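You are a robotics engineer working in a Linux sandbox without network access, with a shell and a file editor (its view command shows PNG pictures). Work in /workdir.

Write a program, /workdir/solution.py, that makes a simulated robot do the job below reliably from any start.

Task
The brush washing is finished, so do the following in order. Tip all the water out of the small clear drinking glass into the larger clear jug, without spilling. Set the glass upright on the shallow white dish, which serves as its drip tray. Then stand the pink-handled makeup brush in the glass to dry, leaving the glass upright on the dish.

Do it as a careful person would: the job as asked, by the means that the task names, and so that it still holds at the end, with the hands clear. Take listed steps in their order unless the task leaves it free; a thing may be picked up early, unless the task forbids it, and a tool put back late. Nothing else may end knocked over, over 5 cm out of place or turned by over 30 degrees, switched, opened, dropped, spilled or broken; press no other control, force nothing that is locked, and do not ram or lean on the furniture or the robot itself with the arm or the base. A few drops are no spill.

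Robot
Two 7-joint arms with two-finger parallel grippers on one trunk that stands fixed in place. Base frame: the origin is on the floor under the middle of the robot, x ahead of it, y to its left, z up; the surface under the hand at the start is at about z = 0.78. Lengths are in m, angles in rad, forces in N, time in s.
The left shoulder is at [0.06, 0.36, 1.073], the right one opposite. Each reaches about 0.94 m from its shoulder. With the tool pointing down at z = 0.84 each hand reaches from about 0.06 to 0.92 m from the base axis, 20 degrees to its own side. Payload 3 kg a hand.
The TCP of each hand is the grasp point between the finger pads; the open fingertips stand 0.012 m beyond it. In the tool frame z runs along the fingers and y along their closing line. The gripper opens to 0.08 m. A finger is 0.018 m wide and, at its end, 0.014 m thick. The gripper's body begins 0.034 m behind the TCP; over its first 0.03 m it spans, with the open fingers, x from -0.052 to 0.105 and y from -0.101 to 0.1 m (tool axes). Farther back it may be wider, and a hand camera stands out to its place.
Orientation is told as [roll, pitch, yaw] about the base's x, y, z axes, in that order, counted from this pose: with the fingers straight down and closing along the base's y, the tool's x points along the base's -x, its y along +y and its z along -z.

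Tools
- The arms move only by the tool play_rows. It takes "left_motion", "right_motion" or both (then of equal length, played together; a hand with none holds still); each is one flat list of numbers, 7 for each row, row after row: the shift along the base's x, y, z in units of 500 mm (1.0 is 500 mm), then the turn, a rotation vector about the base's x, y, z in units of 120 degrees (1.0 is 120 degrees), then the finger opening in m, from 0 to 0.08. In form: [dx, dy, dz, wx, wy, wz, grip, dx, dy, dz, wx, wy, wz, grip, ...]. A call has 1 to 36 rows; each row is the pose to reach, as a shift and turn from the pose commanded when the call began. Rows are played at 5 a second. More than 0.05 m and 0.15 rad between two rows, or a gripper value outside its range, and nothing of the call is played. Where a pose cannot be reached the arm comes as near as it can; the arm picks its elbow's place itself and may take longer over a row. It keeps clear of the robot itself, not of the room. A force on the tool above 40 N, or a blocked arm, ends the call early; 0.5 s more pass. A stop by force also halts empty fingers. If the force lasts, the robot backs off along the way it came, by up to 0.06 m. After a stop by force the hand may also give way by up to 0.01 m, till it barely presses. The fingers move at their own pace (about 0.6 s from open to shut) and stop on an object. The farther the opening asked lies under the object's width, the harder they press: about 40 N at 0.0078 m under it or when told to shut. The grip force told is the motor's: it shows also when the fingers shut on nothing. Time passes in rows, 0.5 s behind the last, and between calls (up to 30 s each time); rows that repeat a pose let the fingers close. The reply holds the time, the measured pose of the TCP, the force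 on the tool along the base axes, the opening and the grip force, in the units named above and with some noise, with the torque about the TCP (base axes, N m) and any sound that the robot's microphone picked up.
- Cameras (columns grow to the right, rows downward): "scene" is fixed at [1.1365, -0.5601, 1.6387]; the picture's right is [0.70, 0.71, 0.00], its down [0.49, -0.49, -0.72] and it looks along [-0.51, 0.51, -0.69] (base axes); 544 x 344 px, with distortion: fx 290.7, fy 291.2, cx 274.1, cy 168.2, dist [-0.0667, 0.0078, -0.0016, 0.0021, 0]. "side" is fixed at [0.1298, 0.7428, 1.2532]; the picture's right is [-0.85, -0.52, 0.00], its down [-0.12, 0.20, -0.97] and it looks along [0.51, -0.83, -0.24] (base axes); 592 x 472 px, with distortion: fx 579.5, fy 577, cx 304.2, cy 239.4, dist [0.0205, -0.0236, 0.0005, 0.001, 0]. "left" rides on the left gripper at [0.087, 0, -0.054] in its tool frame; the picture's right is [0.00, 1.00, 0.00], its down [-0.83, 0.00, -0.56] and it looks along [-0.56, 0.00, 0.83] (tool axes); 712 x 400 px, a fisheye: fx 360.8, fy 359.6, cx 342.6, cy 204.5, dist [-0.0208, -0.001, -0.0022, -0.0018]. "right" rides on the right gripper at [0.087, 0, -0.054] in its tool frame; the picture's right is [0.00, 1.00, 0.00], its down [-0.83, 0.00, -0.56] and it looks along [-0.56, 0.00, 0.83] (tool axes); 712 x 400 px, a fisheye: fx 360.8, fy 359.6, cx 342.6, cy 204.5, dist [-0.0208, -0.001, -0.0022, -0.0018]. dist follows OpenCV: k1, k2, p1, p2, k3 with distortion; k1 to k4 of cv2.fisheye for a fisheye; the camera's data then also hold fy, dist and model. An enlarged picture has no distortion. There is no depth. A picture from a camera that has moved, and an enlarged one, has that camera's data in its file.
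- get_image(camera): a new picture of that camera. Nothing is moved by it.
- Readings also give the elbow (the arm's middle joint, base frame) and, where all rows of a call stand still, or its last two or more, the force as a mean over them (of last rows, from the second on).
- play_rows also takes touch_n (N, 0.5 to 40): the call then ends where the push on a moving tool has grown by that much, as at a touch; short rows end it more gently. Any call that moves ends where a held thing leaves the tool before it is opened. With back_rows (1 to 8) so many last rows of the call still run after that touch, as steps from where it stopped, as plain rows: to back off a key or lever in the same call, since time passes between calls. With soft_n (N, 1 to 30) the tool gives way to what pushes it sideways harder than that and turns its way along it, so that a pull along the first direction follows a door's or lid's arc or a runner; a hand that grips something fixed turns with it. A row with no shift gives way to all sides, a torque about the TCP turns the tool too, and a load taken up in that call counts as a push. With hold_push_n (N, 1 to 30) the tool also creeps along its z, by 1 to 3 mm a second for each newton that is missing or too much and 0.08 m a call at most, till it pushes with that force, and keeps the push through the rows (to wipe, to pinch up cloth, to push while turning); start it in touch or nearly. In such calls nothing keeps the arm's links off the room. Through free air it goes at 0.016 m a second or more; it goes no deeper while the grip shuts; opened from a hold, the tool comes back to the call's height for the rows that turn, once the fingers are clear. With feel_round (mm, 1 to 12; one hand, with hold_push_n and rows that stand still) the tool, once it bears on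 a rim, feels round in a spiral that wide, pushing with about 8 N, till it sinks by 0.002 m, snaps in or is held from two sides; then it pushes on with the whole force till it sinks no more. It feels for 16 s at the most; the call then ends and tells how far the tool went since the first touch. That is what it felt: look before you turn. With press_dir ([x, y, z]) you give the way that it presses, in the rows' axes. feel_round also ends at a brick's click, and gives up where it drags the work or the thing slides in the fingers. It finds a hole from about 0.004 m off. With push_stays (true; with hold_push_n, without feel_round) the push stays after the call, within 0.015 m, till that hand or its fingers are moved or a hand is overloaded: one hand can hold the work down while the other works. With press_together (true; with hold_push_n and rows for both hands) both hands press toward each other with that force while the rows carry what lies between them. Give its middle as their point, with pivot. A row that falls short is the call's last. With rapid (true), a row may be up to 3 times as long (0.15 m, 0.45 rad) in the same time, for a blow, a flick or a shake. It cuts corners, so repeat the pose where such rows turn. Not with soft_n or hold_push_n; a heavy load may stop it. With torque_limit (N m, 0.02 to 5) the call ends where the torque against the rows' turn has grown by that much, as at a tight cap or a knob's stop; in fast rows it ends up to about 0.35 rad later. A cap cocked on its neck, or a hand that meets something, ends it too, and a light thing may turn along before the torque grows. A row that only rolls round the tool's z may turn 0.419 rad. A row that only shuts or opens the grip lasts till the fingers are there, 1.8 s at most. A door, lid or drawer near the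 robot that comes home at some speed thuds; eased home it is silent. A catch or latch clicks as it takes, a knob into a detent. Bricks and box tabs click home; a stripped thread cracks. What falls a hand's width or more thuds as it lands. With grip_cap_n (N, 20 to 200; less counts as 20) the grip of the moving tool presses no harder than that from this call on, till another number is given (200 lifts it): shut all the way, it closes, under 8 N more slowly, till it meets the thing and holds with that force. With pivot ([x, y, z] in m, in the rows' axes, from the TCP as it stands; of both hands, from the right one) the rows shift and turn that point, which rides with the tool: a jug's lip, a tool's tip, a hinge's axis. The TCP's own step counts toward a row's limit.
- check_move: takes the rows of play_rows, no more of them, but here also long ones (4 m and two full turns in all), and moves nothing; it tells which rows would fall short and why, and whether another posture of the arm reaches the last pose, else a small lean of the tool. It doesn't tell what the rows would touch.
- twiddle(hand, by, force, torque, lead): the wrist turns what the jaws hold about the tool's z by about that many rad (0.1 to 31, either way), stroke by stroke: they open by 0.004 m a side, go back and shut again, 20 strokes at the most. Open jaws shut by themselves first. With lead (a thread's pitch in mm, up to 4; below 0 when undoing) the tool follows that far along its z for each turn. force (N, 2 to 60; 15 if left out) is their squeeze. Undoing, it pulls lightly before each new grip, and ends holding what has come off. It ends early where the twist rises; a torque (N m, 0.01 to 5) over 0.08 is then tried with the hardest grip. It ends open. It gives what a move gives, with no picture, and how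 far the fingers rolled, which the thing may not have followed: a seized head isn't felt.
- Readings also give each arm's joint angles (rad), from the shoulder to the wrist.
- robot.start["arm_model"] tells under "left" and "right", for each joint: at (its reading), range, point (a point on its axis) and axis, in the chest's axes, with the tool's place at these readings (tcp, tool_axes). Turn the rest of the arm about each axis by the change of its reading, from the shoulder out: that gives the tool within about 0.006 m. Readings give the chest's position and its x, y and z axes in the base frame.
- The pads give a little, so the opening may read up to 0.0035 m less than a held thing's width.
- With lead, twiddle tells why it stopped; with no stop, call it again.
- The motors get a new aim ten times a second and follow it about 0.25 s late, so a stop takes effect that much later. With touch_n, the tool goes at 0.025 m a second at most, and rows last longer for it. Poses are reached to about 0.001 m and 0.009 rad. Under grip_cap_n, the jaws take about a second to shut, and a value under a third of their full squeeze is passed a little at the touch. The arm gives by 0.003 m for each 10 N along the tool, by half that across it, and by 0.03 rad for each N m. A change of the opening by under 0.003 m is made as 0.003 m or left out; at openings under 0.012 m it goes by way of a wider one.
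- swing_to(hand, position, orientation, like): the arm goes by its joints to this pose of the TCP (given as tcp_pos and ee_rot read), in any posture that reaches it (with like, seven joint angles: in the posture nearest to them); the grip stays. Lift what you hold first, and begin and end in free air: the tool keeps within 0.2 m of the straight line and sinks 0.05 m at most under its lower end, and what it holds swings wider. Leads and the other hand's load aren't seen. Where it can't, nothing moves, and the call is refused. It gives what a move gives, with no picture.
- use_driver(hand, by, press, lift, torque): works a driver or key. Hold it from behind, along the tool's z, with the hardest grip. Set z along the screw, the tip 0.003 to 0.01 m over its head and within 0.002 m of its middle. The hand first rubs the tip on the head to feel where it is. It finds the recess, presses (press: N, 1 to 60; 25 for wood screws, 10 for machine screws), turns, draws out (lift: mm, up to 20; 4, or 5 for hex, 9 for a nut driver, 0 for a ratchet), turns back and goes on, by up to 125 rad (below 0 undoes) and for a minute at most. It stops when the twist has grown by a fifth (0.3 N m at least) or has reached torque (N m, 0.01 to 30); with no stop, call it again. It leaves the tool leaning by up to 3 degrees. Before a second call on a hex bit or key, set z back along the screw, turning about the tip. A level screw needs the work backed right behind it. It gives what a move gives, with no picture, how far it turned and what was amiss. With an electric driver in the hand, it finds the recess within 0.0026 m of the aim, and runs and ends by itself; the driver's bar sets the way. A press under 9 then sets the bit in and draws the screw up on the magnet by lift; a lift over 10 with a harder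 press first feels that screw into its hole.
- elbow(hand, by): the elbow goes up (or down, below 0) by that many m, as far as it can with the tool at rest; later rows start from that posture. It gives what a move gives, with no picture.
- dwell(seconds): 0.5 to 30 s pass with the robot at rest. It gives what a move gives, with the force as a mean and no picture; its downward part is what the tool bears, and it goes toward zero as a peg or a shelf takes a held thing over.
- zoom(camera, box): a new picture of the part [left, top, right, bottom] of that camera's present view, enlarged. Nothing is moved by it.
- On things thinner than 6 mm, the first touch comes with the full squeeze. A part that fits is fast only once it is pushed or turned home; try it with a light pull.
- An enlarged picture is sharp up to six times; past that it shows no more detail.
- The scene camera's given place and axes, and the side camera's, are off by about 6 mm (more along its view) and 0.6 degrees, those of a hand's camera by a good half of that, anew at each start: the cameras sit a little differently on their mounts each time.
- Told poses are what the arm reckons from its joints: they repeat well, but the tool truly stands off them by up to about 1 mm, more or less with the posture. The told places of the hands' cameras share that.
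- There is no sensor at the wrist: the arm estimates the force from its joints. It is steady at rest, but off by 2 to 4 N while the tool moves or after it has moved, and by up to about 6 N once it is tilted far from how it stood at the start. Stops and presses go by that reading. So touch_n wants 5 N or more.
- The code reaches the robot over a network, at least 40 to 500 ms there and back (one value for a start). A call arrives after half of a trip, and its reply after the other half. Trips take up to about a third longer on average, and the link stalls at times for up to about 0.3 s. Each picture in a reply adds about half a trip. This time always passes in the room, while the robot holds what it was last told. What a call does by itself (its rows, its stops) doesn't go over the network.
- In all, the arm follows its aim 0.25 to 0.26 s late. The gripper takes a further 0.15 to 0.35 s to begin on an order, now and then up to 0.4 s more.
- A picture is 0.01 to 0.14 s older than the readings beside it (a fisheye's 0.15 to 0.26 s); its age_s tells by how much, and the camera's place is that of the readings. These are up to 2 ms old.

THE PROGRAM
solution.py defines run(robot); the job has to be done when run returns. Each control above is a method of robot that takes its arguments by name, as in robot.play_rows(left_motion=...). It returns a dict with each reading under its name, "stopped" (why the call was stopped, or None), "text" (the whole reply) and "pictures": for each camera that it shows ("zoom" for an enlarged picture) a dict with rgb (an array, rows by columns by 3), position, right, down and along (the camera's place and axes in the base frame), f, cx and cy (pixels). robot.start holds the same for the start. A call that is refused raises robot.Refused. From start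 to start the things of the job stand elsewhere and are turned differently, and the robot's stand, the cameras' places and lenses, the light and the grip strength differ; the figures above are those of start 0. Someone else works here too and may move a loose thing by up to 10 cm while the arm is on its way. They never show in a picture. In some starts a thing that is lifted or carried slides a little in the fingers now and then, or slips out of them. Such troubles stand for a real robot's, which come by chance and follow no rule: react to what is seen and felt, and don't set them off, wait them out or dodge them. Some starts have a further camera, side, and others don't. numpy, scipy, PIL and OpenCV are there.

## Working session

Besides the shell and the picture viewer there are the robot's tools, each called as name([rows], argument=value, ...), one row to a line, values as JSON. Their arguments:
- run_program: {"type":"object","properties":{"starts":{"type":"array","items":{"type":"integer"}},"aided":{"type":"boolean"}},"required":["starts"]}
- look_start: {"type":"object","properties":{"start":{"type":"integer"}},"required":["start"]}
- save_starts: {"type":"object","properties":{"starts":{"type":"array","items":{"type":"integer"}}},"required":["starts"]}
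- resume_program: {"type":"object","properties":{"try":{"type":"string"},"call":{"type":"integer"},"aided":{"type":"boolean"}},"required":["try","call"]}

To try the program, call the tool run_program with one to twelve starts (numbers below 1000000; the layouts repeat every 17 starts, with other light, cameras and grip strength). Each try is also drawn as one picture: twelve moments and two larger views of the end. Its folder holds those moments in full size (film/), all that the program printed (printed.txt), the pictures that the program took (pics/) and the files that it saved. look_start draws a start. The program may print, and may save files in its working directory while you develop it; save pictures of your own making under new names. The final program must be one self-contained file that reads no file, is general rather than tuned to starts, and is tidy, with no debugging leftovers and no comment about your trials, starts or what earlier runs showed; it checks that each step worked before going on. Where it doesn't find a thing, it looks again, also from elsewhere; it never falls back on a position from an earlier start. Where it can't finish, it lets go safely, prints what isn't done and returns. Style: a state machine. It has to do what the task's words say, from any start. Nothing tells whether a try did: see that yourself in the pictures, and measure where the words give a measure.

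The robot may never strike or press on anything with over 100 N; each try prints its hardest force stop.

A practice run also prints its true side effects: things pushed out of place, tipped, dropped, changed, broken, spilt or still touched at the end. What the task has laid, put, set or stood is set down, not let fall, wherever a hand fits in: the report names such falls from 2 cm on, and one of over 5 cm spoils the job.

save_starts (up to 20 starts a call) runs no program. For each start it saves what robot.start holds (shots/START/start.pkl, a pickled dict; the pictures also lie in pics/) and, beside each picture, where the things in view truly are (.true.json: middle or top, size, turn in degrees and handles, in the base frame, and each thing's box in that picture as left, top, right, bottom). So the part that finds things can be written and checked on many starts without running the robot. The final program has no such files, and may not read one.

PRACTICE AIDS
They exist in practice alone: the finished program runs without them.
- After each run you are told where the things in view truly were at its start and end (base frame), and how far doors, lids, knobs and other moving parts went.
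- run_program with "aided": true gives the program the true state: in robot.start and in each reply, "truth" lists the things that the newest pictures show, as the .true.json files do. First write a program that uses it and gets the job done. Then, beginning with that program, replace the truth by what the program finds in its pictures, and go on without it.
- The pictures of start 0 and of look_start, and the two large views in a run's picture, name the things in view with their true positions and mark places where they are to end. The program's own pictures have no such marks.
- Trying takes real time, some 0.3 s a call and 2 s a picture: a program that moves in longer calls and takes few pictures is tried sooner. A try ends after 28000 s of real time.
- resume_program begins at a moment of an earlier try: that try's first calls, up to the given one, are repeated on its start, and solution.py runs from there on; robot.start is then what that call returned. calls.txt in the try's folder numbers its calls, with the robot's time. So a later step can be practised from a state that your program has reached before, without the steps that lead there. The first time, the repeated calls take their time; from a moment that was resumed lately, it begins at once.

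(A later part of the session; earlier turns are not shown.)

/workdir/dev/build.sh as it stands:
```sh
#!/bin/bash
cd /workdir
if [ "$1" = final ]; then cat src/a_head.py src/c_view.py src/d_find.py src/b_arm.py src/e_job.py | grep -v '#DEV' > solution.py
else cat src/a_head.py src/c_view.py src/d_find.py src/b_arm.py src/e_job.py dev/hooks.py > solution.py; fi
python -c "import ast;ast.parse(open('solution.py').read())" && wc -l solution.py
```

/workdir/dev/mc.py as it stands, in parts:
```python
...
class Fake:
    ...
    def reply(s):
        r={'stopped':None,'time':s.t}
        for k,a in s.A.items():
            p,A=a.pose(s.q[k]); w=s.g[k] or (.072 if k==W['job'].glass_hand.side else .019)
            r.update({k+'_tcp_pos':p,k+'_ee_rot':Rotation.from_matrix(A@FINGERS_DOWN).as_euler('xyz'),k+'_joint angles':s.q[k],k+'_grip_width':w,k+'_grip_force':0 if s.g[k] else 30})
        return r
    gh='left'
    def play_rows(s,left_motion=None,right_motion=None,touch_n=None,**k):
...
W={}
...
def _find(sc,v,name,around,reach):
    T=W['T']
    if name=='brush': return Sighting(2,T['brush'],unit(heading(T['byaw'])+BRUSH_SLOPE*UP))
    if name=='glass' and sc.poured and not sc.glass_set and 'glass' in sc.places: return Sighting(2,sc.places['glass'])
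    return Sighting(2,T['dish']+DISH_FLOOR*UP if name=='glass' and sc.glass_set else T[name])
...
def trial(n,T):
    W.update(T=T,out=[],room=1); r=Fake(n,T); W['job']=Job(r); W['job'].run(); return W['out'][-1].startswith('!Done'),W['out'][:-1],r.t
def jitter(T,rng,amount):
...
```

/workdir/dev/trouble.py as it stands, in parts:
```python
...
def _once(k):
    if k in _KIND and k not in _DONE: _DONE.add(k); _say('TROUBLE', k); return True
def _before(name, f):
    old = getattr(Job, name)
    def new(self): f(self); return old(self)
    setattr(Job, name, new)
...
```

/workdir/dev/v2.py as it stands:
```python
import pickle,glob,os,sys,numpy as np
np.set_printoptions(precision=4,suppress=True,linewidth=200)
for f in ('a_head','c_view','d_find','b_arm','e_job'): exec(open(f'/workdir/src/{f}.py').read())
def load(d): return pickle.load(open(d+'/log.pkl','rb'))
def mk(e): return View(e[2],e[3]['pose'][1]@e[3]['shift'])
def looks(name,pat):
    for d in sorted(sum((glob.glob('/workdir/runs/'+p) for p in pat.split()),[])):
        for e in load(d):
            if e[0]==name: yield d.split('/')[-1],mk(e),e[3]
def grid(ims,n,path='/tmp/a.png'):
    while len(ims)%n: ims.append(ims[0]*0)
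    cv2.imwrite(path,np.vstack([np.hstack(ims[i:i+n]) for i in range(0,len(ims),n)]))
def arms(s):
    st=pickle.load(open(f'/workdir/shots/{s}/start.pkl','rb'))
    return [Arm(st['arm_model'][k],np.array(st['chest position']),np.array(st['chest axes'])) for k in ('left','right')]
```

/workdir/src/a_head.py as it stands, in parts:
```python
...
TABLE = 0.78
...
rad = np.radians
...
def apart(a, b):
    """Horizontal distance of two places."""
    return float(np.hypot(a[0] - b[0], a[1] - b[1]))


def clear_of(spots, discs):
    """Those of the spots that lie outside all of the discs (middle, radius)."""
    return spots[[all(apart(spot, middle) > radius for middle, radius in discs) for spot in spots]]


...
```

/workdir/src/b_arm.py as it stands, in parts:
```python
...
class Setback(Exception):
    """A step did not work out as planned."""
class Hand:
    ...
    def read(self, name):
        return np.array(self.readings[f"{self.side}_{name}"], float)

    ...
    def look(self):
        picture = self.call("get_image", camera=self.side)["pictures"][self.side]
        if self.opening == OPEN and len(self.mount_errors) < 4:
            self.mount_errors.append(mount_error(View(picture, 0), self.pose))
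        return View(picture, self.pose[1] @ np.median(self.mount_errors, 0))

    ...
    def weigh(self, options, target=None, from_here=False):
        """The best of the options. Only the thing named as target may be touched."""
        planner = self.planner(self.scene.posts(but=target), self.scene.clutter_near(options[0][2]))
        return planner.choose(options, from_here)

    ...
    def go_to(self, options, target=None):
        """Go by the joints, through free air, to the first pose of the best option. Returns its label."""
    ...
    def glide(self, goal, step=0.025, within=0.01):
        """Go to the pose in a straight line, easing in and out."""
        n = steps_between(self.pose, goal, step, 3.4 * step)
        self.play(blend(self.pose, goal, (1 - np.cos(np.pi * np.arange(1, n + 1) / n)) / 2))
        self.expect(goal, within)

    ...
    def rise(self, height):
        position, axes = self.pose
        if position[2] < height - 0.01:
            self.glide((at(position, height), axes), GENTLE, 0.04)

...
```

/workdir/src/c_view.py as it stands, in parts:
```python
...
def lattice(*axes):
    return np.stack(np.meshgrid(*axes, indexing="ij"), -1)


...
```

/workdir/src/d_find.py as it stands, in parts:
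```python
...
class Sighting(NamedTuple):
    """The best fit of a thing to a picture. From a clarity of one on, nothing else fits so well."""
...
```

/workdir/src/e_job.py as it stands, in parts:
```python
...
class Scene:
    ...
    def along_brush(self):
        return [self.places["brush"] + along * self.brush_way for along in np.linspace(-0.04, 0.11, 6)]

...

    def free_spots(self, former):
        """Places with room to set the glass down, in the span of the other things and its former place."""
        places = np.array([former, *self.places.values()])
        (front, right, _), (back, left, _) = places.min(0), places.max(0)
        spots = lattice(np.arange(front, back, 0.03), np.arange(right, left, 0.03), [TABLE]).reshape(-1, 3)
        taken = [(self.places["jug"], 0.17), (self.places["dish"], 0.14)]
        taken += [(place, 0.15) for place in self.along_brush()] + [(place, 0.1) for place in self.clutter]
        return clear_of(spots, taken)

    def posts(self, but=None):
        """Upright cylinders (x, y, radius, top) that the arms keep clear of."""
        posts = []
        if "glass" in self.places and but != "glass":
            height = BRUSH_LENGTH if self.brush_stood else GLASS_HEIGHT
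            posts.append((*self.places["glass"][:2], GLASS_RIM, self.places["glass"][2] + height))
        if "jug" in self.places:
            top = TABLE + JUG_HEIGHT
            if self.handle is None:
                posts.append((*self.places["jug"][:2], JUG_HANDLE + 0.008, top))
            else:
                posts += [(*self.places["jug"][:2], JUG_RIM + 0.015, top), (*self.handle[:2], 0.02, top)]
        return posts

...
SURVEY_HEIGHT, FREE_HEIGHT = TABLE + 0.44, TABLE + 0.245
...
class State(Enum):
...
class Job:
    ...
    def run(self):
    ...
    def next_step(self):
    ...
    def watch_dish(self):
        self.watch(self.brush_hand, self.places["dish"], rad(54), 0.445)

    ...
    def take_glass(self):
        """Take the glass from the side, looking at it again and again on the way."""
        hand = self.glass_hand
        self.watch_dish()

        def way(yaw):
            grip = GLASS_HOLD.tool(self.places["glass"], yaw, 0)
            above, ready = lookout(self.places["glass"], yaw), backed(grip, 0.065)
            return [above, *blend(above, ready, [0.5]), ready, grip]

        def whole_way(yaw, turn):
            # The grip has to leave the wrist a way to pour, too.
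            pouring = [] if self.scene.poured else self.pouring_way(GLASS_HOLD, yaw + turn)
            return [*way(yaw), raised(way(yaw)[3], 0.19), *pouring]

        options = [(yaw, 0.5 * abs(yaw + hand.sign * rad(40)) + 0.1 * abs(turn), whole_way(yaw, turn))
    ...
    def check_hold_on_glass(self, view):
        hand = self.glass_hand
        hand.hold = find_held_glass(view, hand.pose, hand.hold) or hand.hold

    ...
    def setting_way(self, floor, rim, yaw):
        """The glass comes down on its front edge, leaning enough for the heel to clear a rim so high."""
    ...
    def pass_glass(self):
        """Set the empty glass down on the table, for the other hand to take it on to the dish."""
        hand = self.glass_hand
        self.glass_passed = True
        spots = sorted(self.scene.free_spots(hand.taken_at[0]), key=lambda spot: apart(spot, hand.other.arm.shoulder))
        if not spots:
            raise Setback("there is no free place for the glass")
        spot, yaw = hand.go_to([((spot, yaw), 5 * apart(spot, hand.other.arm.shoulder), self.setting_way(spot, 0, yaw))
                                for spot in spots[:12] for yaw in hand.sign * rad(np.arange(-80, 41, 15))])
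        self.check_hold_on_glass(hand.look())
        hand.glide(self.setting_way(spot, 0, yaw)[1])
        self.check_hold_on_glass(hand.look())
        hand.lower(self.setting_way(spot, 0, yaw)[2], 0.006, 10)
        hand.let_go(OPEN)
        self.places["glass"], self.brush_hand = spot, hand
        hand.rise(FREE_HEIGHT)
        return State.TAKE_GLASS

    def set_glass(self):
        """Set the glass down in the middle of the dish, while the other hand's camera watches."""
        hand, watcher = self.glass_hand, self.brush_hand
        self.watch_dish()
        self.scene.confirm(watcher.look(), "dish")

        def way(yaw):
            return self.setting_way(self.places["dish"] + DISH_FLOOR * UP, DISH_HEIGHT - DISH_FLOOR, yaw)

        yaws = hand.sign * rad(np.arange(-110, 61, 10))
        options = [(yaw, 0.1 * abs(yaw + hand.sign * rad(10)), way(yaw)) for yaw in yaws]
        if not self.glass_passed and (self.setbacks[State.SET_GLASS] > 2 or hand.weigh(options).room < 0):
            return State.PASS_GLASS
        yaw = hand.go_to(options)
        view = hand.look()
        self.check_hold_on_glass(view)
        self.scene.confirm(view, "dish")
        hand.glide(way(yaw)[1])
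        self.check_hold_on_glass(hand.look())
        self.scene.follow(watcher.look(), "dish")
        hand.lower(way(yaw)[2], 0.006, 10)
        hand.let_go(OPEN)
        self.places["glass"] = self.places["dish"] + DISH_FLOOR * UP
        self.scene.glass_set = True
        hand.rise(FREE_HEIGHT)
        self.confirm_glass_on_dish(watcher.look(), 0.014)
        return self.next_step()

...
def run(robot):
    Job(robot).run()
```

```bash
cd /workdir; export OMP_NUM_THREADS=1 OPENBLAS_NUM_THREADS=1; cat > /tmp/ed.py <<'E'
def sub(s, old, new):
    assert s.count(old) == 1, (s.count(old), old)
    return s.replace(old, new)
def between(s, a, b): return s[s.index(a):s.index(b, s.index(a))]
E
python - <<'E'
exec(open('/tmp/ed.py').read())
s=open('src/e_job.py').read()
s=sub(s,between(s,'    def free_spots','    def posts'),'''    def free_spots(self):
        """Places between the other things that have room for the glass."""
        places = np.array(list(self.places.values()))
        (front, right, _), (back, left, _) = places.min(0), places.max(0) + 0.001
        spots = lattice(np.arange(front, back, 0.02), np.arange(right, left, 0.02), [TABLE]).reshape(-1, 3)
        taken = [(self.places["jug"], 0.15), (self.places["dish"], 0.13)]
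        taken += [(place, 0.13) for place in self.along_brush()] + [(place, 0.1) for place in self.clutter]
        return clear_of(spots, taken)

''')
s=sub(s,between(s,'        spots = sorted(self.scene.free','        self.check_hold_on_glass(hand.look())\n        hand.glide(self.setting'),'''        spots = sorted(self.scene.free_spots(), key=lambda spot: apart(spot, self.places["dish"]))[:16]
        if not spots:
            raise Setback("there is no free place for the glass")
        yaws = hand.sign * rad(np.arange(-60, 31, 10))
        spot, yaw = hand.go_to([((spot, yaw), 0, self.setting_way(spot, 0, yaw)) for spot in spots for yaw in yaws])
''')
s=sub(s,"hand.weigh(options).room < 0)","hand.weigh(options).room < -0.005)")
open('src/e_job.py','w').write(s)
E
dev/build.sh; (timeout 500 python dev/mc.py 1 0.05 "[8,7,8,12,13,10]*6" > /tmp/m1.txt 2>&1 &  timeout 500 python dev/mc.py 2 0.05 "[8,7,8,15,5,9]*6" > /tmp/m2.txt 2>&1; wait) ; cat /tmp/m1.txt /tmp/m2.txt | cut -c1-330 | sed 's/take_gl[^|]*| pour[^|]*| //' | grep -v '^   '
```

```text
1386 solution.py
8 True t135 set_gla:10 c4.3 r-8 s0.23 | pass_gl:([0.59, -0.25], -10) c1.0 r31 s0.67 | take_gl:40 c0.4 r101 s0.32 | set_gla:40 c0.2 r43 s0.43 | take_br:100 c0.2 r126 s0.48 | stand_b:43 c0.3 r43 s0.77
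8 True t140 set_gla:None c9.0 r9000 s9.00 | pass_gl:([0.61, -0.17], 0) c0.6 r51 s0.77 | take_gl:50 c0.4 r86 s0.46 | set_gla:30 c0.2 r47 s0.35 | take_br:100 c0.2 r128 s0.43 | stand_b:-14 c0.3 r88 s0.50
12 True t97 set_gla:10 c3.1 r-3 s0.55 | take_br:90 c0.4 r42 s0.81 | stand_b:50 c0.4 r60 s0.71
10 True t90 set_gla:10 c2.6 r-3 s0.75 | take_br:80 c1.5 r39 s0.09 | stand_b:97 c0.4 r66 s0.41
8 True t135 set_gla:None c9.0 r9000 s9.00 | pass_gl:([0.58, -0.23], 0) c1.4 r22 s0.67 | take_gl:50 c0.4 r85 s0.36 | set_gla:40 c0.2 r80 s0.56 | take_br:100 c0.3 r61 s0.87 | stand_b:-13 c0.3 r51 s0.44
12 True t101 set_gla:10 c3.0 r-3 s0.59 | take_br:100 c0.2 r48 s0.59 | stand_b:60 c0.3 r46 s0.82
13 True t95 set_gla:10 c2.7 r-3 s0.82 | take_br:100 c0.1 r151 s0.91 | stand_b:43 c0.4 r43 s0.41
7 True t97 set_gla:10 c3.0 r-3 s0.57 | take_br:90 c0.6 r166 s0.55 | stand_b:55 c0.6 r56 s0.75
13 True t97 set_gla:0 c2.3 r1 s0.76 | take_br:100 c0.1 r115 s1.00 | stand_b:45 c0.4 r50 s0.44
10 True t99 set_gla:0 c2.3 r-0 s0.74 | take_br:80 c0.8 r38 s0.53 | stand_b:56 c0.4 r75 s0.51
8 True t96 set_gla:10 c3.2 r-3 s0.38 | take_br:100 c0.2 r94 s0.41 | stand_b:33 c0.3 r72 s0.44
8 False t77 set_gla:None c9.0 r9000 s9.00 | !PASS_GLASS: there is no free place for the | !SET_GLASS: the left arm has no free | put_bac:None c0.2 r101 s0.57
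bad 1 of 36
8 True t96 set_gla:10 c3.0 r-3 s0.58 | take_br:100 c1.2 r21 s0.38 | stand_b:-6 c0.5 r47 s0.40
8 True t99 set_gla:10 c4.0 r-3 s0.09 | take_br:90 c0.3 r113 s0.44 | stand_b:41 c0.3 r60 s0.58
8 True t96 set_gla:10 c3.7 r-3 s0.20 | take_br:100 c0.2 r126 s0.42 | stand_b:-7 c0.3 r41 s0.49
15 True t100 set_gla:10 c3.2 r-9 s0.87 | !PASS_GLASS: there is no free place for the | take_br:90 c0.4 r112 s0.30 | stand_b:60 c0.3 r43 s0.52
8 True t98 set_gla:10 c3.6 r-3 s0.21 | take_br:100 c1.6 r20 s0.20 | stand_b:-8 c0.5 r50 s0.45
8 True t101 set_gla:0 c4.3 r-11 s0.24 | !PASS_GLASS: there is no free place for the | take_br:100 c0.2 r58 s0.47 | stand_b:50 c0.3 r47 s0.87
8 True t103 set_gla:0 c3.7 r-3 s0.27 | take_br:80 c1.5 r23 s0.35 | stand_b:42 c0.3 r86 s0.49
8 True t141 set_gla:None c9.0 r9000 s9.00 | pass_gl:([0.56, -0.19], -10) c0.5 r50 s0.69 | take_gl:60 c0.5 r102 s0.38 | set_gla:30 c0.2 r48 s0.33 | take_br:90 c0.9 r34 s0.37 | stand_b:37 c0.4 r79 s0.59
8 False t77 set_gla:None c9.0 r9000 s9.00 | !PASS_GLASS: there is no free place for the | !SET_GLASS: the left arm has no free | put_bac:None c0.2 r101 s0.47
15 True t100 set_gla:10 c2.6 r-3 s0.82 | take_br:100 c0.5 r122 s0.38 | stand_b:51 c0.4 r47 s0.42
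8 True t134 set_gla:None c9.0 r9000 s9.00 | pass_gl:([0.64, -0.19], -10) c0.6 r43 s0.60 | take_gl:40 c0.4 r80 s0.33 | set_gla:40 c0.2 r46 s0.56 | take_br:100 c0.2 r89 s0.46 | stand_b:28 c0.3 r86 s0.49
8 True t96 set_gla:-100 c2.4 r-1 s0.89 | take_br:100 c0.8 r41 s0.15 | stand_b:76 c0.6 r90 s0.40
15 True t96 set_gla:10 c2.5 r-3 s0.56 | take_br:100 c0.6 r60 s0.16 | stand_b:94 c0.5 r95 s0.36
bad 1 of 36
```

```bash
cd /workdir; cat dev/tbuild.py; cat >> dev/trouble.py <<'E'
def _p(j):
    if _once('pass'): j.setbacks[State.SET_GLASS] = 3
_before('set_glass', _p)
E
python dev/tbuild.py "{8:'pass',7:'pass',9:'pass',4:'off',13:'dish glass'}"
```

```text
import sys,pickle,subprocess
plan=eval(sys.argv[1]); subprocess.run('dev/build.sh')
P={round(pickle.load(open(f'shots/{s}/start.pkl','rb'))['left_tcp_pos'][0],3):k for s,k in plan.items()}
assert len(P)==len(plan)
open('solution.py','a').write(f'\n_PLAN={P!r}\n'+open('dev/trouble.py').read())
1386 solution.py
```

run_program(starts=[8,7,9,4,13], aided=true)

```text
start 8: the program ran to its end; ended at 176 s after 94 calls; force stops 0; side effects: none; picture: runs/024_start8/film.png
truly, at the start (base frame, m): rinse glass middle [0.647, 0.291, 0.828], turned 128.0 degrees; water jug middle [0.596, 0.015, 0.852], turned 91.0 degrees; trinket dish middle [0.721, -0.238, 0.792], turned 179.0 degrees; makeup brush middle [0.64, -0.407, 0.796], turned -59.0 degrees
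truly, at the end (base frame, m): rinse glass middle [0.722, -0.234, 0.836], turned 178.0 degrees; water jug middle [0.596, 0.015, 0.852], turned 91.0 degrees; trinket dish middle [0.722, -0.234, 0.792], turned 179.0 degrees; makeup brush middle [0.736, -0.238, 0.87], turned 3.0 degrees; polish cap middle [0.83, 0.02, 0.821], turned 90.0 degrees; makeup brush middle [0.89, -0.13, 0.796], turned 176.0 degrees; nail polish middle [0.83, 0.02, 0.805], turned 90.0 degrees; lipstick cap middle [0.89, 0.1, 0.83], turned 90.0 degrees; polish cap middle [0.92, 0.0, 0.821], turned 110.0 degrees; lipstick cap middle [0.84, 0.18, 0.83], turned 90.0 degrees; lipstick middle [0.89, 0.1, 0.814], turned 90.0 degrees; lipstick middle [0.84, 0.18, 0.814], turned 90.0 degrees; red flat shoe middle [0.98, -0.242, 0.813], turned -90.0 degrees; nail polish middle [0.92, 0.0, 0.805], turned 110.0 degrees; red flat shoe middle [0.98, -0.337, 0.813], turned -90.0 degrees; middle table drawer middle [0.719, -0.001, 0.671], slid to 0.0 (shut 0.0, open 0.33)
truly, parts that move: left table drawer slides from 0 (shut) to 330 (open) mm: 0 at the start, 0 to 0 on the way, 0 at the end; middle table drawer slides from 0 (shut) to 330 (open) mm: 0 at the start, 0 to 0 on the way, 0 at the end; right table drawer slides from 0 (shut) to 330 (open) mm: 0 at the start, 0 to 0 on the way, 0 at the end; soap pump slides from 0 (shut) to 13 (open) mm: -0 at the start, -0 to -0 on the way, -0 at the end
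Done: the water is in the jug, the glass on the dish and the brush in the glass.

start 7: the program ran to its end; ended at 142 s after 73 calls; force stops 0; side effects: none; picture: runs/024_start7/film.png
truly, at the start (base frame, m): rinse glass middle [0.564, 0.322, 0.828], turned 110.0 degrees; water jug middle [0.677, -0.007, 0.852], turned -27.0 degrees; trinket dish middle [0.665, -0.246, 0.792], turned -170.0 degrees; makeup brush middle [0.702, -0.561, 0.796], turned -25.0 degrees
truly, at the end (base frame, m): rinse glass middle [0.666, -0.245, 0.836], turned 159.0 degrees; water jug middle [0.677, -0.007, 0.852], turned -26.0 degrees; trinket dish middle [0.665, -0.245, 0.792], turned -171.0 degrees; makeup brush middle [0.672, -0.233, 0.871], turned 43.0 degrees; polish cap middle [0.83, 0.02, 0.821], turned 90.0 degrees; makeup brush middle [0.89, -0.13, 0.796], turned 176.0 degrees; nail polish middle [0.83, 0.02, 0.805], turned 90.0 degrees; lipstick cap middle [0.89, 0.1, 0.83], turned 90.0 degrees; polish cap middle [0.92, 0.0, 0.821], turned 110.0 degrees; lipstick cap middle [0.84, 0.18, 0.83], turned 90.0 degrees; lipstick middle [0.89, 0.1, 0.814], turned 90.0 degrees; lipstick middle [0.84, 0.18, 0.814], turned 90.0 degrees; nail polish middle [0.92, 0.0, 0.805], turned 110.0 degrees; red flat shoe middle [0.98, -0.242, 0.813], turned -90.0 degrees; red flat shoe middle [0.98, -0.338, 0.813], turned -90.0 degrees
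truly, parts that move: right table drawer slides from 0 (shut) to 330 (open) mm: 0 at the start, 0 to 0 on the way, 0 at the end; left table drawer slides from 0 (shut) to 330 (open) mm: 0 at the start, 0 to 0 on the way, 0 at the end; middle table drawer slides from 0 (shut) to 330 (open) mm: 0 at the start, 0 to 0 on the way, 0 at the end; powder compact lid turns from 0 (shut) to 115 (open) degrees: -0 at the start, -0 to -0 on the way, -0 at the end; iron heat dial turns from 0 (shut) to 270 (open) degrees: 0 at the start, 0 to 0 on the way, 0 at the end
PASS_GLASS: the left arm has no free way
Done: the water is in the jug, the glass on the dish and the brush in the glass.

start 9: the program ran to its end; ended at 105 s after 49 calls; force stops 0; side effects: none; picture: runs/024_start9/film.png
truly, at the start (base frame, m): rinse glass middle [0.518, 0.459, 0.828], turned 106.0 degrees; water jug middle [0.359, 0.127, 0.852], turned -177.0 degrees; trinket dish middle [0.353, -0.261, 0.792], turned 88.0 degrees; makeup brush middle [0.313, -0.427, 0.796], turned -80.0 degrees; polish cap middle [0.58, 0.12, 0.821], turned 90.0 degrees; makeup brush middle [0.64, -0.03, 0.796], turned 176.0 degrees; polish cap middle [0.67, 0.1, 0.821], turned 110.0 degrees
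truly, at the end (base frame, m): rinse glass middle [0.348, -0.051, 0.828], turned -170.0 degrees; water jug middle [0.359, 0.127, 0.852], turned -177.0 degrees; trinket dish middle [0.353, -0.261, 0.792], turned 88.0 degrees; makeup brush middle [0.313, -0.427, 0.796], turned -80.0 degrees; right table drawer middle [0.469, -0.53, 0.671], slid to 0.0 (shut 0.0, open 0.33); polish cap middle [0.58, 0.12, 0.821], turned 90.0 degrees; makeup brush middle [0.64, -0.03, 0.796], turned 176.0 degrees; nail polish middle [0.58, 0.12, 0.805], turned 90.0 degrees
truly, parts that move: right table drawer slides from 0 (shut) to 330 (open) mm: 0 at the start, 0 to 0 on the way, 0 at the end; glass cleaner trigger turns from 0 (shut) to 20 (open) degrees: -0 at the start, -0 to -0 on the way, -0 at the end; left table drawer slides from 0 (shut) to 330 (open) mm: 0 at the start, 0 to 0 on the way, 0 at the end; middle table drawer slides from 0 (shut) to 330 (open) mm: 0 at the start, 0 to 0 on the way, 0 at the end; powder compact lid turns from 0 (shut) to 115 (open) degrees: -0 at the start, -0 to -0 on the way, -0 at the end
TAKE_GLASS: the right arm has no free way
TAKE_GLASS: the right arm has no free way
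TAKE_GLASS: the right arm has no free way
TAKE_GLASS: the right arm has no free way
TAKE_GLASS: the right arm has no free way
Not done: setting the glass on the dish; standing the brush in the glass

start 4: the program ran to its end; ended at 178 s after 93 calls; force stops 0; side effects: none; picture: runs/024_start4/film.png
truly, at the start (base frame, m): rinse glass middle [0.717, 0.464, 0.828], turned -1.0 degrees; water jug middle [0.594, 0.087, 0.852], turned -25.0 degrees; trinket dish middle [0.603, -0.199, 0.792], turned -62.0 degrees; makeup brush middle [0.594, -0.442, 0.796], turned -91.0 degrees
truly, at the end (base frame, m): rinse glass middle [0.604, -0.198, 0.836], turned -2.0 degrees; water jug middle [0.594, 0.087, 0.852], turned -25.0 degrees; trinket dish middle [0.604, -0.198, 0.792], turned -63.0 degrees; makeup brush middle [0.617, -0.199, 0.87], turned -1.0 degrees; polish cap middle [0.83, 0.12, 0.821], turned 90.0 degrees; makeup brush middle [0.89, -0.03, 0.796], turned 176.0 degrees; nail polish middle [0.83, 0.12, 0.805], turned 90.0 degrees
truly, parts that move: left table drawer slides from 0 (shut) to 330 (open) mm: 0 at the start, 0 to 0 on the way, 0 at the end; glass cleaner trigger turns from 0 (shut) to 20 (open) degrees: -0 at the start, -0 to -0 on the way, -0 at the end; middle table drawer slides from 0 (shut) to 330 (open) mm: 0 at the start, 0 to 0 on the way, 0 at the end; powder compact lid turns from 0 (shut) to 115 (open) degrees: -0 at the start, -0 to -0 on the way, -0 at the end; right table drawer slides from 0 (shut) to 330 (open) mm: 0 at the start, 0 to 0 on the way, 0 at the end
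SET_GLASS: the glass is not where it was seen
Done: the water is in the jug, the glass on the dish and the brush in the glass.

start 13: the program ran to its end; ended at 167 s after 81 calls; force stops 0; side effects: none; picture: runs/024_start13/film.png
truly, at the start (base frame, m): rinse glass middle [0.741, 0.261, 0.828], turned -5.0 degrees; water jug middle [0.594, 0.079, 0.852], turned -154.0 degrees; trinket dish middle [0.651, -0.114, 0.792], turned 96.0 degrees; makeup brush middle [0.738, -0.273, 0.796], turned 5.0 degrees
truly, at the end (base frame, m): rinse glass middle [0.652, -0.113, 0.836], turned 55.0 degrees; water jug middle [0.594, 0.079, 0.852], turned -154.0 degrees; trinket dish middle [0.652, -0.114, 0.792], turned 95.0 degrees; makeup brush middle [0.659, -0.103, 0.87], turned 55.0 degrees; makeup brush middle [0.89, -0.08, 0.796], turned 176.0 degrees; polish cap middle [0.83, 0.07, 0.821], turned 90.0 degrees; nail polish middle [0.83, 0.07, 0.805], turned 90.0 degrees; lipstick cap middle [0.84, 0.23, 0.83], turned 90.0 degrees; lipstick cap middle [0.89, 0.15, 0.83], turned 90.0 degrees; lipstick middle [0.84, 0.23, 0.814], turned 90.0 degrees; polish cap middle [0.92, 0.05, 0.821], turned 110.0 degrees; lipstick middle [0.89, 0.15, 0.814], turned 90.0 degrees; nail polish middle [0.92, 0.05, 0.805], turned 110.0 degrees; red flat shoe middle [0.98, -0.192, 0.813], turned -90.0 degrees
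truly, parts that move: right table drawer slides from 0 (shut) to 330 (open) mm: 0 at the start, 0 to 0 on the way, 0 at the end; middle table drawer slides from 0 (shut) to 330 (open) mm: 0 at the start, 0 to 0 on the way, 0 at the end; powder compact lid turns from 0 (shut) to 115 (open) degrees: -0 at the start, -0 to -0 on the way, -0 at the end; soap pump slides from 0 (shut) to 13 (open) mm: -0 at the start, -0 to -0 on the way, -0 at the end
TAKE_GLASS: the glass is not where it was seen
SET_GLASS: the dish is not where it was seen
Done: the water is in the jug, the glass on the dish and the brush in the glass.
```

```bash
cd /workdir; export OMP_NUM_THREADS=1 OPENBLAS_NUM_THREADS=1; python - <<'E'
exec(open('/tmp/ed.py').read())
s=open('src/e_job.py').read()
s=sub(s,'''        self.places["glass"], self.brush_hand = spot, hand
        hand.rise(FREE_HEIGHT)
        return State.TAKE_GLASS
''','''        self.brush_hand = hand
        hand.rise(FREE_HEIGHT)
        return self.next_step()
''')
s=sub(s,'''        hand = self.glass_hand
        self.watch_dish()

        def way(yaw):
            grip =''','''        hand = self.glass_hand
        if not self.glass_passed:
            self.watch_dish()

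        def way(yaw):
            grip =''')
open('src/e_job.py','w').write(s)
m=open('dev/mc.py').read()
m=sub(m,"and 'glass' in sc.places: return Sighting(2,sc.places['glass'])","and 'spot' in W: return Sighting(2,W['spot'])")
m=sub(m,"    return r\nPlanner.choose","    if isinstance(r.label,tuple): W['spot']=r.label[0]\n    return r\nPlanner.choose")
m=sub(m,"W['job'].run();","W.pop('spot',0); W['job'].setbacks[State.SET_GLASS]=3*('PASS' in os.environ); W['job'].run();")
open('dev/mc.py','w').write(m)
E
dev/build.sh; (PASS=1 timeout 500 python dev/mc.py 0 0 "range(17)" > /tmp/m1.txt 2>&1 &  timeout 500 python dev/mc.py 3 0.05 "[8]*24" > /tmp/m2.txt 2>&1; wait) ; cat /tmp/m1.txt /tmp/m2.txt | sed 's/take_gl[^|]*| pour[^|]*| //; s/ s[0-9]\.[0-9]* [0-9.]*s//g' | cut -c1-230 | grep -v '^   '
```

```text
1387 solution.py
0 True t139 pass_gl:([0.58, -0.03], 10) c0.4 r59 | take_gl:60 c0.4 r80 | set_gla:60 c0.2 r140 | take_br:100 c0.2 r122 | stand_b:0 c0.3 r72
1 True t101 !PASS_GLASS: there is no free place for the gla | set_gla:-10 c0.5 r49 | take_br:90 c3.8 r-1 | stand_b:49 c0.5 r124
2 True t135 pass_gl:([0.59, -0.05], 10) c0.4 r44 | take_gl:60 c0.4 r88 | set_gla:60 c0.2 r139 | take_br:100 c2.2 r2 | stand_b:39 c0.4 r141
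3 True t99 !PASS_GLASS: there is no free place for the gla | set_gla:-10 c0.4 r39 | take_br:100 c0.2 r96 | stand_b:5 c0.4 r53
4 True t137 pass_gl:([0.58, -0.06], 30) c0.5 r40 | take_gl:60 c0.4 r67 | set_gla:60 c0.2 r139 | take_br:100 c0.3 r160 | stand_b:-3 c0.3 r85
5 True t100 !PASS_GLASS: there is no free place for the gla | set_gla:-10 c1.1 r23 | take_br:90 c1.9 r3 | stand_b:62 c0.3 r99
6 True t97 !PASS_GLASS: there is no free place for the gla | set_gla:-10 c0.5 r49 | take_br:100 c0.1 r107 | stand_b:-2 c0.3 r57
7 True t100 pass_gl:None c9.0 r9000 | !PASS_GLASS: the left arm has no free way | set_gla:-10 c0.8 r63 | take_br:90 c0.5 r156 | stand_b:41 c0.5 r123
8 True t139 pass_gl:([0.6, -0.19], 10) c0.9 r34 | take_gl:40 c0.3 r86 | set_gla:40 c0.2 r76 | take_br:100 c0.3 r50 | stand_b:-10 c0.3 r57
9 True t136 pass_gl:([0.35, -0.07], 0) c0.3 r47 | take_gl:110 c0.8 r90 | set_gla:110 c0.3 r83 | take_br:100 c1.9 r21 | stand_b:99 c0.9 r70
10 True t101 !PASS_GLASS: there is no free place for the gla | set_gla:-10 c1.0 r25 | take_br:100 c0.1 r55 | stand_b:47 c0.4 r62
11 True t103 !PASS_GLASS: there is no free place for the gla | set_gla:-10 c0.5 r49 | take_br:100 c0.4 r50 | stand_b:38 c0.4 r125
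12 True t103 !PASS_GLASS: there is no free place for the gla | set_gla:0 c1.4 r23 | take_br:90 c0.6 r37 | stand_b:59 c0.3 r98
13 True t102 !PASS_GLASS: there is no free place for the gla | set_gla:0 c2.0 r4 | take_br:80 c1.7 r17 | stand_b:53 c0.5 r87
14 True t139 pass_gl:([0.77, -0.14], 0) c3.0 r-2 | take_gl:40 c0.5 r37 | set_gla:50 c0.2 r111 | take_br:80 c2.7 r14 | stand_b:-9 c0.5 r50
15 True t143 pass_gl:([0.56, -0.19], -60) c3.5 r-7 | take_gl:60 c0.4 r102 | set_gla:60 c0.2 r84 | take_br:100 c0.4 r116 | stand_b:62 c0.5 r75
16 True t101 !PASS_GLASS: there is no free place for the gla | set_gla:-10 c0.6 r49 | take_br:90 c0.4 r57 | stand_b:47 c0.3 r125
bad 0 of 17
8 True t138 set_gla:0 c5.6 r-15 s0.03 | pass_gl:([0.58, -0.2], 10) c1.8 r11 s0.66 | take_gl:50 c0.3 r48 s0.35 | set_gla:40 c0.2 r47 s0.49 | take_br:100 c0.3 r97 s0.73 | stand_b:40 c0.4 r40 s0.74
8 False t71 set_gla:-70 cinf r-77 s0.02 | !PASS_GLASS: there is no free place for the | !SET_GLASS: the left arm has no free | put_bac:None c0.2 r101 s0.55
8 True t139 set_gla:None c9.0 r9000 s9.00 | pass_gl:([0.63, -0.18], 20) c2.4 r3 s0.52 | take_gl:50 c0.3 r44 s0.52 | set_gla:40 c0.2 r56 s0.53 | take_br:100 c0.5 r33 s0.62 | stand_b:28 c0.2 r89 s0.48
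8 False t239 set_gla:-10 c3.4 r9 s0.02 | !SET_GLASS: the left hand fell short of its | take_gl:-40 c0.2 r102 s0.40 | set_gla:-10 c3.5 r9 s0.02 | !PASS_GLASS: there is no free place for the
8 True t99 set_gla:10 c4.0 r-3 s0.10 | take_br:100 c0.3 r42 s0.57 | stand_b:52 c0.3 r46 s0.90
8 True t101 set_gla:0 c4.2 r3 s0.03 | take_br:90 c0.4 r78 s0.37 | stand_b:43 c0.3 r78 s0.62
8 True t97 set_gla:0 c3.5 r-6 s0.44 | !PASS_GLASS: there is no free place for the | take_br:100 c0.1 r40 s1.05 | stand_b:53 c0.4 r84 s0.89
8 True t105 set_gla:10 c3.6 r-5 s0.35 | take_br:100 c1.2 r23 s0.30 | stand_b:53 c0.7 r47 s0.90
8 False t75 set_gla:None c9.0 r9000 s9.00 | pass_gl:([0.67, -0.13], -60) cinf r-87 s0.17 | !PASS_GLASS: the left arm has no free | !SET_GLASS: the left arm has no free | put_bac:None c0.2 r101 s0.62
8 True t142 set_gla:None c9.0 r9000 s9.00 | pass_gl:([0.61, -0.2], 10) c1.3 r24 s0.65 | take_gl:40 c0.2 r73 s0.35 | set_gla:30 c0.2 r45 s0.32 | take_br:100 c0.2 r101 s0.70 | stand_b:-12 c0.3 r90 s0.51
8 True t96 set_gla:10 c3.2 r-3 s0.38 | take_br:100 c0.1 r113 s0.59 | stand_b:-7 c0.2 r52 s0.44
8 True t99 set_gla:10 c3.4 r-3 s0.28 | take_br:100 c0.3 r36 s0.50 | stand_b:32 c0.3 r56 s0.42
8 True t102 set_gla:10 c3.3 r-3 s0.34 | take_br:100 c0.1 r59 s0.39 | stand_b:54 c0.5 r82 s0.90
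8 True t138 set_gla:-70 cinf r-48 s0.12 | pass_gl:([0.58, -0.2], 10) c1.6 r17 s0.67 | take_gl:50 c0.3 r67 s0.35 | set_gla:40 c0.2 r72 s0.54 | take_br:100 c0.2 r135 s0.51 | stand_b:-12 c0.2 r58 s0.45
8 True t99 set_gla:10 c3.0 r-3 s0.54 | take_br:100 c0.2 r47 s0.50 | stand_b:34 c0.3 r68 s0.40
bad 3 of 24
```

```bash
cd /workdir; python dev/tbuild.py "{8:'pass',9:'pass',2:'pass'}"
```

```text
1387 solution.py
```

run_program(starts=[8,9,2], aided=true)

```text
start 8: the program ran to its end; ended at 197 s after 110 calls; force stops 0; side effects: none; picture: runs/025_start8/film.png
truly, at the start (base frame, m): rinse glass middle [0.647, 0.291, 0.828], turned 128.0 degrees; water jug middle [0.596, 0.015, 0.852], turned 91.0 degrees; trinket dish middle [0.721, -0.238, 0.792], turned 179.0 degrees; makeup brush middle [0.64, -0.407, 0.796], turned -59.0 degrees
truly, at the end (base frame, m): rinse glass middle [0.721, -0.235, 0.836], turned 167.0 degrees; water jug middle [0.596, 0.015, 0.852], turned 91.0 degrees; trinket dish middle [0.721, -0.235, 0.792], turned 178.0 degrees; makeup brush middle [0.733, -0.238, 0.87], turned -11.0 degrees; polish cap middle [0.83, 0.02, 0.821], turned 90.0 degrees; nail polish middle [0.83, 0.02, 0.805], turned 90.0 degrees; lipstick cap middle [0.84, 0.18, 0.83], turned 90.0 degrees; lipstick cap middle [0.89, 0.1, 0.83], turned 90.0 degrees; makeup brush middle [0.89, -0.13, 0.796], turned 176.0 degrees; polish cap middle [0.92, 0.0, 0.821], turned 110.0 degrees; lipstick middle [0.84, 0.18, 0.814], turned 90.0 degrees; lipstick middle [0.89, 0.1, 0.814], turned 90.0 degrees; nail polish middle [0.92, 0.0, 0.805], turned 110.0 degrees; lipstick cap middle [0.95, 0.21, 0.83], turned 90.0 degrees; middle table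 drawer middle [0.719, -0.001, 0.671], slid to 0.0 (shut 0.0, open 0.33); red flat shoe middle [0.98, -0.242, 0.813], turned -90.0 degrees
truly, parts that move: left table drawer slides from 0 (shut) to 330 (open) mm: 0 at the start, 0 to 0 on the way, 0 at the end; middle table drawer slides from 0 (shut) to 330 (open) mm: 0 at the start, 0 to 0 on the way, 0 at the end; powder compact lid turns from 0 (shut) to 115 (open) degrees: -0 at the start, -0 to -0 on the way, -0 at the end; right table drawer slides from 0 (shut) to 330 (open) mm: 0 at the start, 0 to 0 on the way, 0 at the end
Done: the water is in the jug, the glass on the dish and the brush in the glass.

start 9: the program ran to its end; ended at 94 s after 47 calls; force stops 0; side effects: none; picture: runs/025_start9/film.png
truly, at the start (base frame, m): rinse glass middle [0.518, 0.459, 0.828], turned 106.0 degrees; water jug middle [0.359, 0.127, 0.852], turned -177.0 degrees; trinket dish middle [0.353, -0.261, 0.792], turned 88.0 degrees; makeup brush middle [0.313, -0.427, 0.796], turned -80.0 degrees; polish cap middle [0.58, 0.12, 0.821], turned 90.0 degrees; makeup brush middle [0.64, -0.03, 0.796], turned 176.0 degrees; polish cap middle [0.67, 0.1, 0.821], turned 110.0 degrees
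truly, at the end (base frame, m): rinse glass middle [0.349, -0.049, 0.828], turned -171.0 degrees; water jug middle [0.359, 0.127, 0.852], turned -177.0 degrees; trinket dish middle [0.353, -0.261, 0.792], turned 88.0 degrees; makeup brush middle [0.313, -0.427, 0.796], turned -80.0 degrees; lipstick cap middle [0.59, 0.28, 0.83], turned 90.0 degrees; polish cap middle [0.58, 0.12, 0.821], turned 90.0 degrees; lipstick cap middle [0.64, 0.2, 0.83], turned 90.0 degrees; lipstick middle [0.59, 0.28, 0.814], turned 90.0 degrees; lipstick middle [0.64, 0.2, 0.814], turned 90.0 degrees; lipstick cap middle [0.7, 0.31, 0.83], turned 90.0 degrees; polish cap middle [0.67, 0.1, 0.821], turned 110.0 degrees; nail polish middle [0.58, 0.12, 0.805], turned 90.0 degrees
truly, parts that move: right table drawer slides from 0 (shut) to 330 (open) mm: 0 at the start, 0 to 0 on the way, 0 at the end; glass cleaner trigger turns from 0 (shut) to 20 (open) degrees: -0 at the start, -0 to -0 on the way, -0 at the end; left table drawer slides from 0 (shut) to 330 (open) mm: 0 at the start, 0 to 0 on the way, 0 at the end; middle table drawer slides from 0 (shut) to 330 (open) mm: 0 at the start, 0 to 0 on the way, 0 at the end; powder compact lid turns from 0 (shut) to 115 (open) degrees: -0 at the start, -0 to -0 on the way, -0 at the end
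TAKE_GLASS: the right arm has no free way
TAKE_GLASS: the right arm has no free way
TAKE_GLASS: the right arm has no free way
TAKE_GLASS: the right arm has no free way
TAKE_GLASS: the right arm has no free way
Not done: setting the glass on the dish; standing the brush in the glass

start 2: the program ran to its end; ended at 306 s after 179 calls; force stops 0; side effects: ring dish was pushed out of place; picture: runs/025_start2/film.png
truly, at the start (base frame, m): rinse glass middle [0.564, 0.358, 0.828], turned -140.0 degrees; water jug middle [0.667, 0.08, 0.852], turned -46.0 degrees; trinket dish middle [0.586, -0.179, 0.792], turned -53.0 degrees; makeup brush middle [0.755, -0.307, 0.796], turned 89.0 degrees
truly, at the end (base frame, m): rinse glass middle [0.609, -0.159, 0.836], turned -89.0 degrees; water jug middle [0.667, 0.08, 0.852], turned -46.0 degrees; trinket dish middle [0.609, -0.16, 0.792], turned 26.0 degrees; makeup brush middle [0.62, -0.15, 0.87], turned 63.0 degrees; polish cap middle [0.83, 0.07, 0.821], turned 90.0 degrees; lipstick cap middle [0.84, 0.23, 0.83], turned 90.0 degrees; nail polish middle [0.83, 0.07, 0.805], turned 90.0 degrees; makeup brush middle [0.89, -0.08, 0.796], turned 176.0 degrees; lipstick middle [0.84, 0.23, 0.814], turned 90.0 degrees; lipstick cap middle [0.89, 0.15, 0.83], turned 90.0 degrees; lipstick middle [0.89, 0.15, 0.814], turned 90.0 degrees; polish cap middle [0.92, 0.05, 0.821], turned 110.0 degrees
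truly, parts that move: left table drawer slides from 0 (shut) to 330 (open) mm: 0 at the start, 0 to 0 on the way, 0 at the end; middle table drawer slides from 0 (shut) to 330 (open) mm: 0 at the start, 0 to 0 on the way, 0 at the end; powder compact lid turns from 0 (shut) to 115 (open) degrees: -0 at the start, -0 to -0 on the way, -0 at the end
TAKE_GLASS: the glass is not between the fingers
TAKE_GLASS: the glass is not between the fingers
TAKE_GLASS: the glass is not between the fingers
TAKE_GLASS: the glass is not between the fingers
SET_GLASS: the dish is not to be seen
SURVEY: not found: dish
SURVEY: not found: dish
SURVEY: not found: dish
SURVEY: not found: dish
Done: the water is in the jug, the glass on the dish and the brush in the glass.
```

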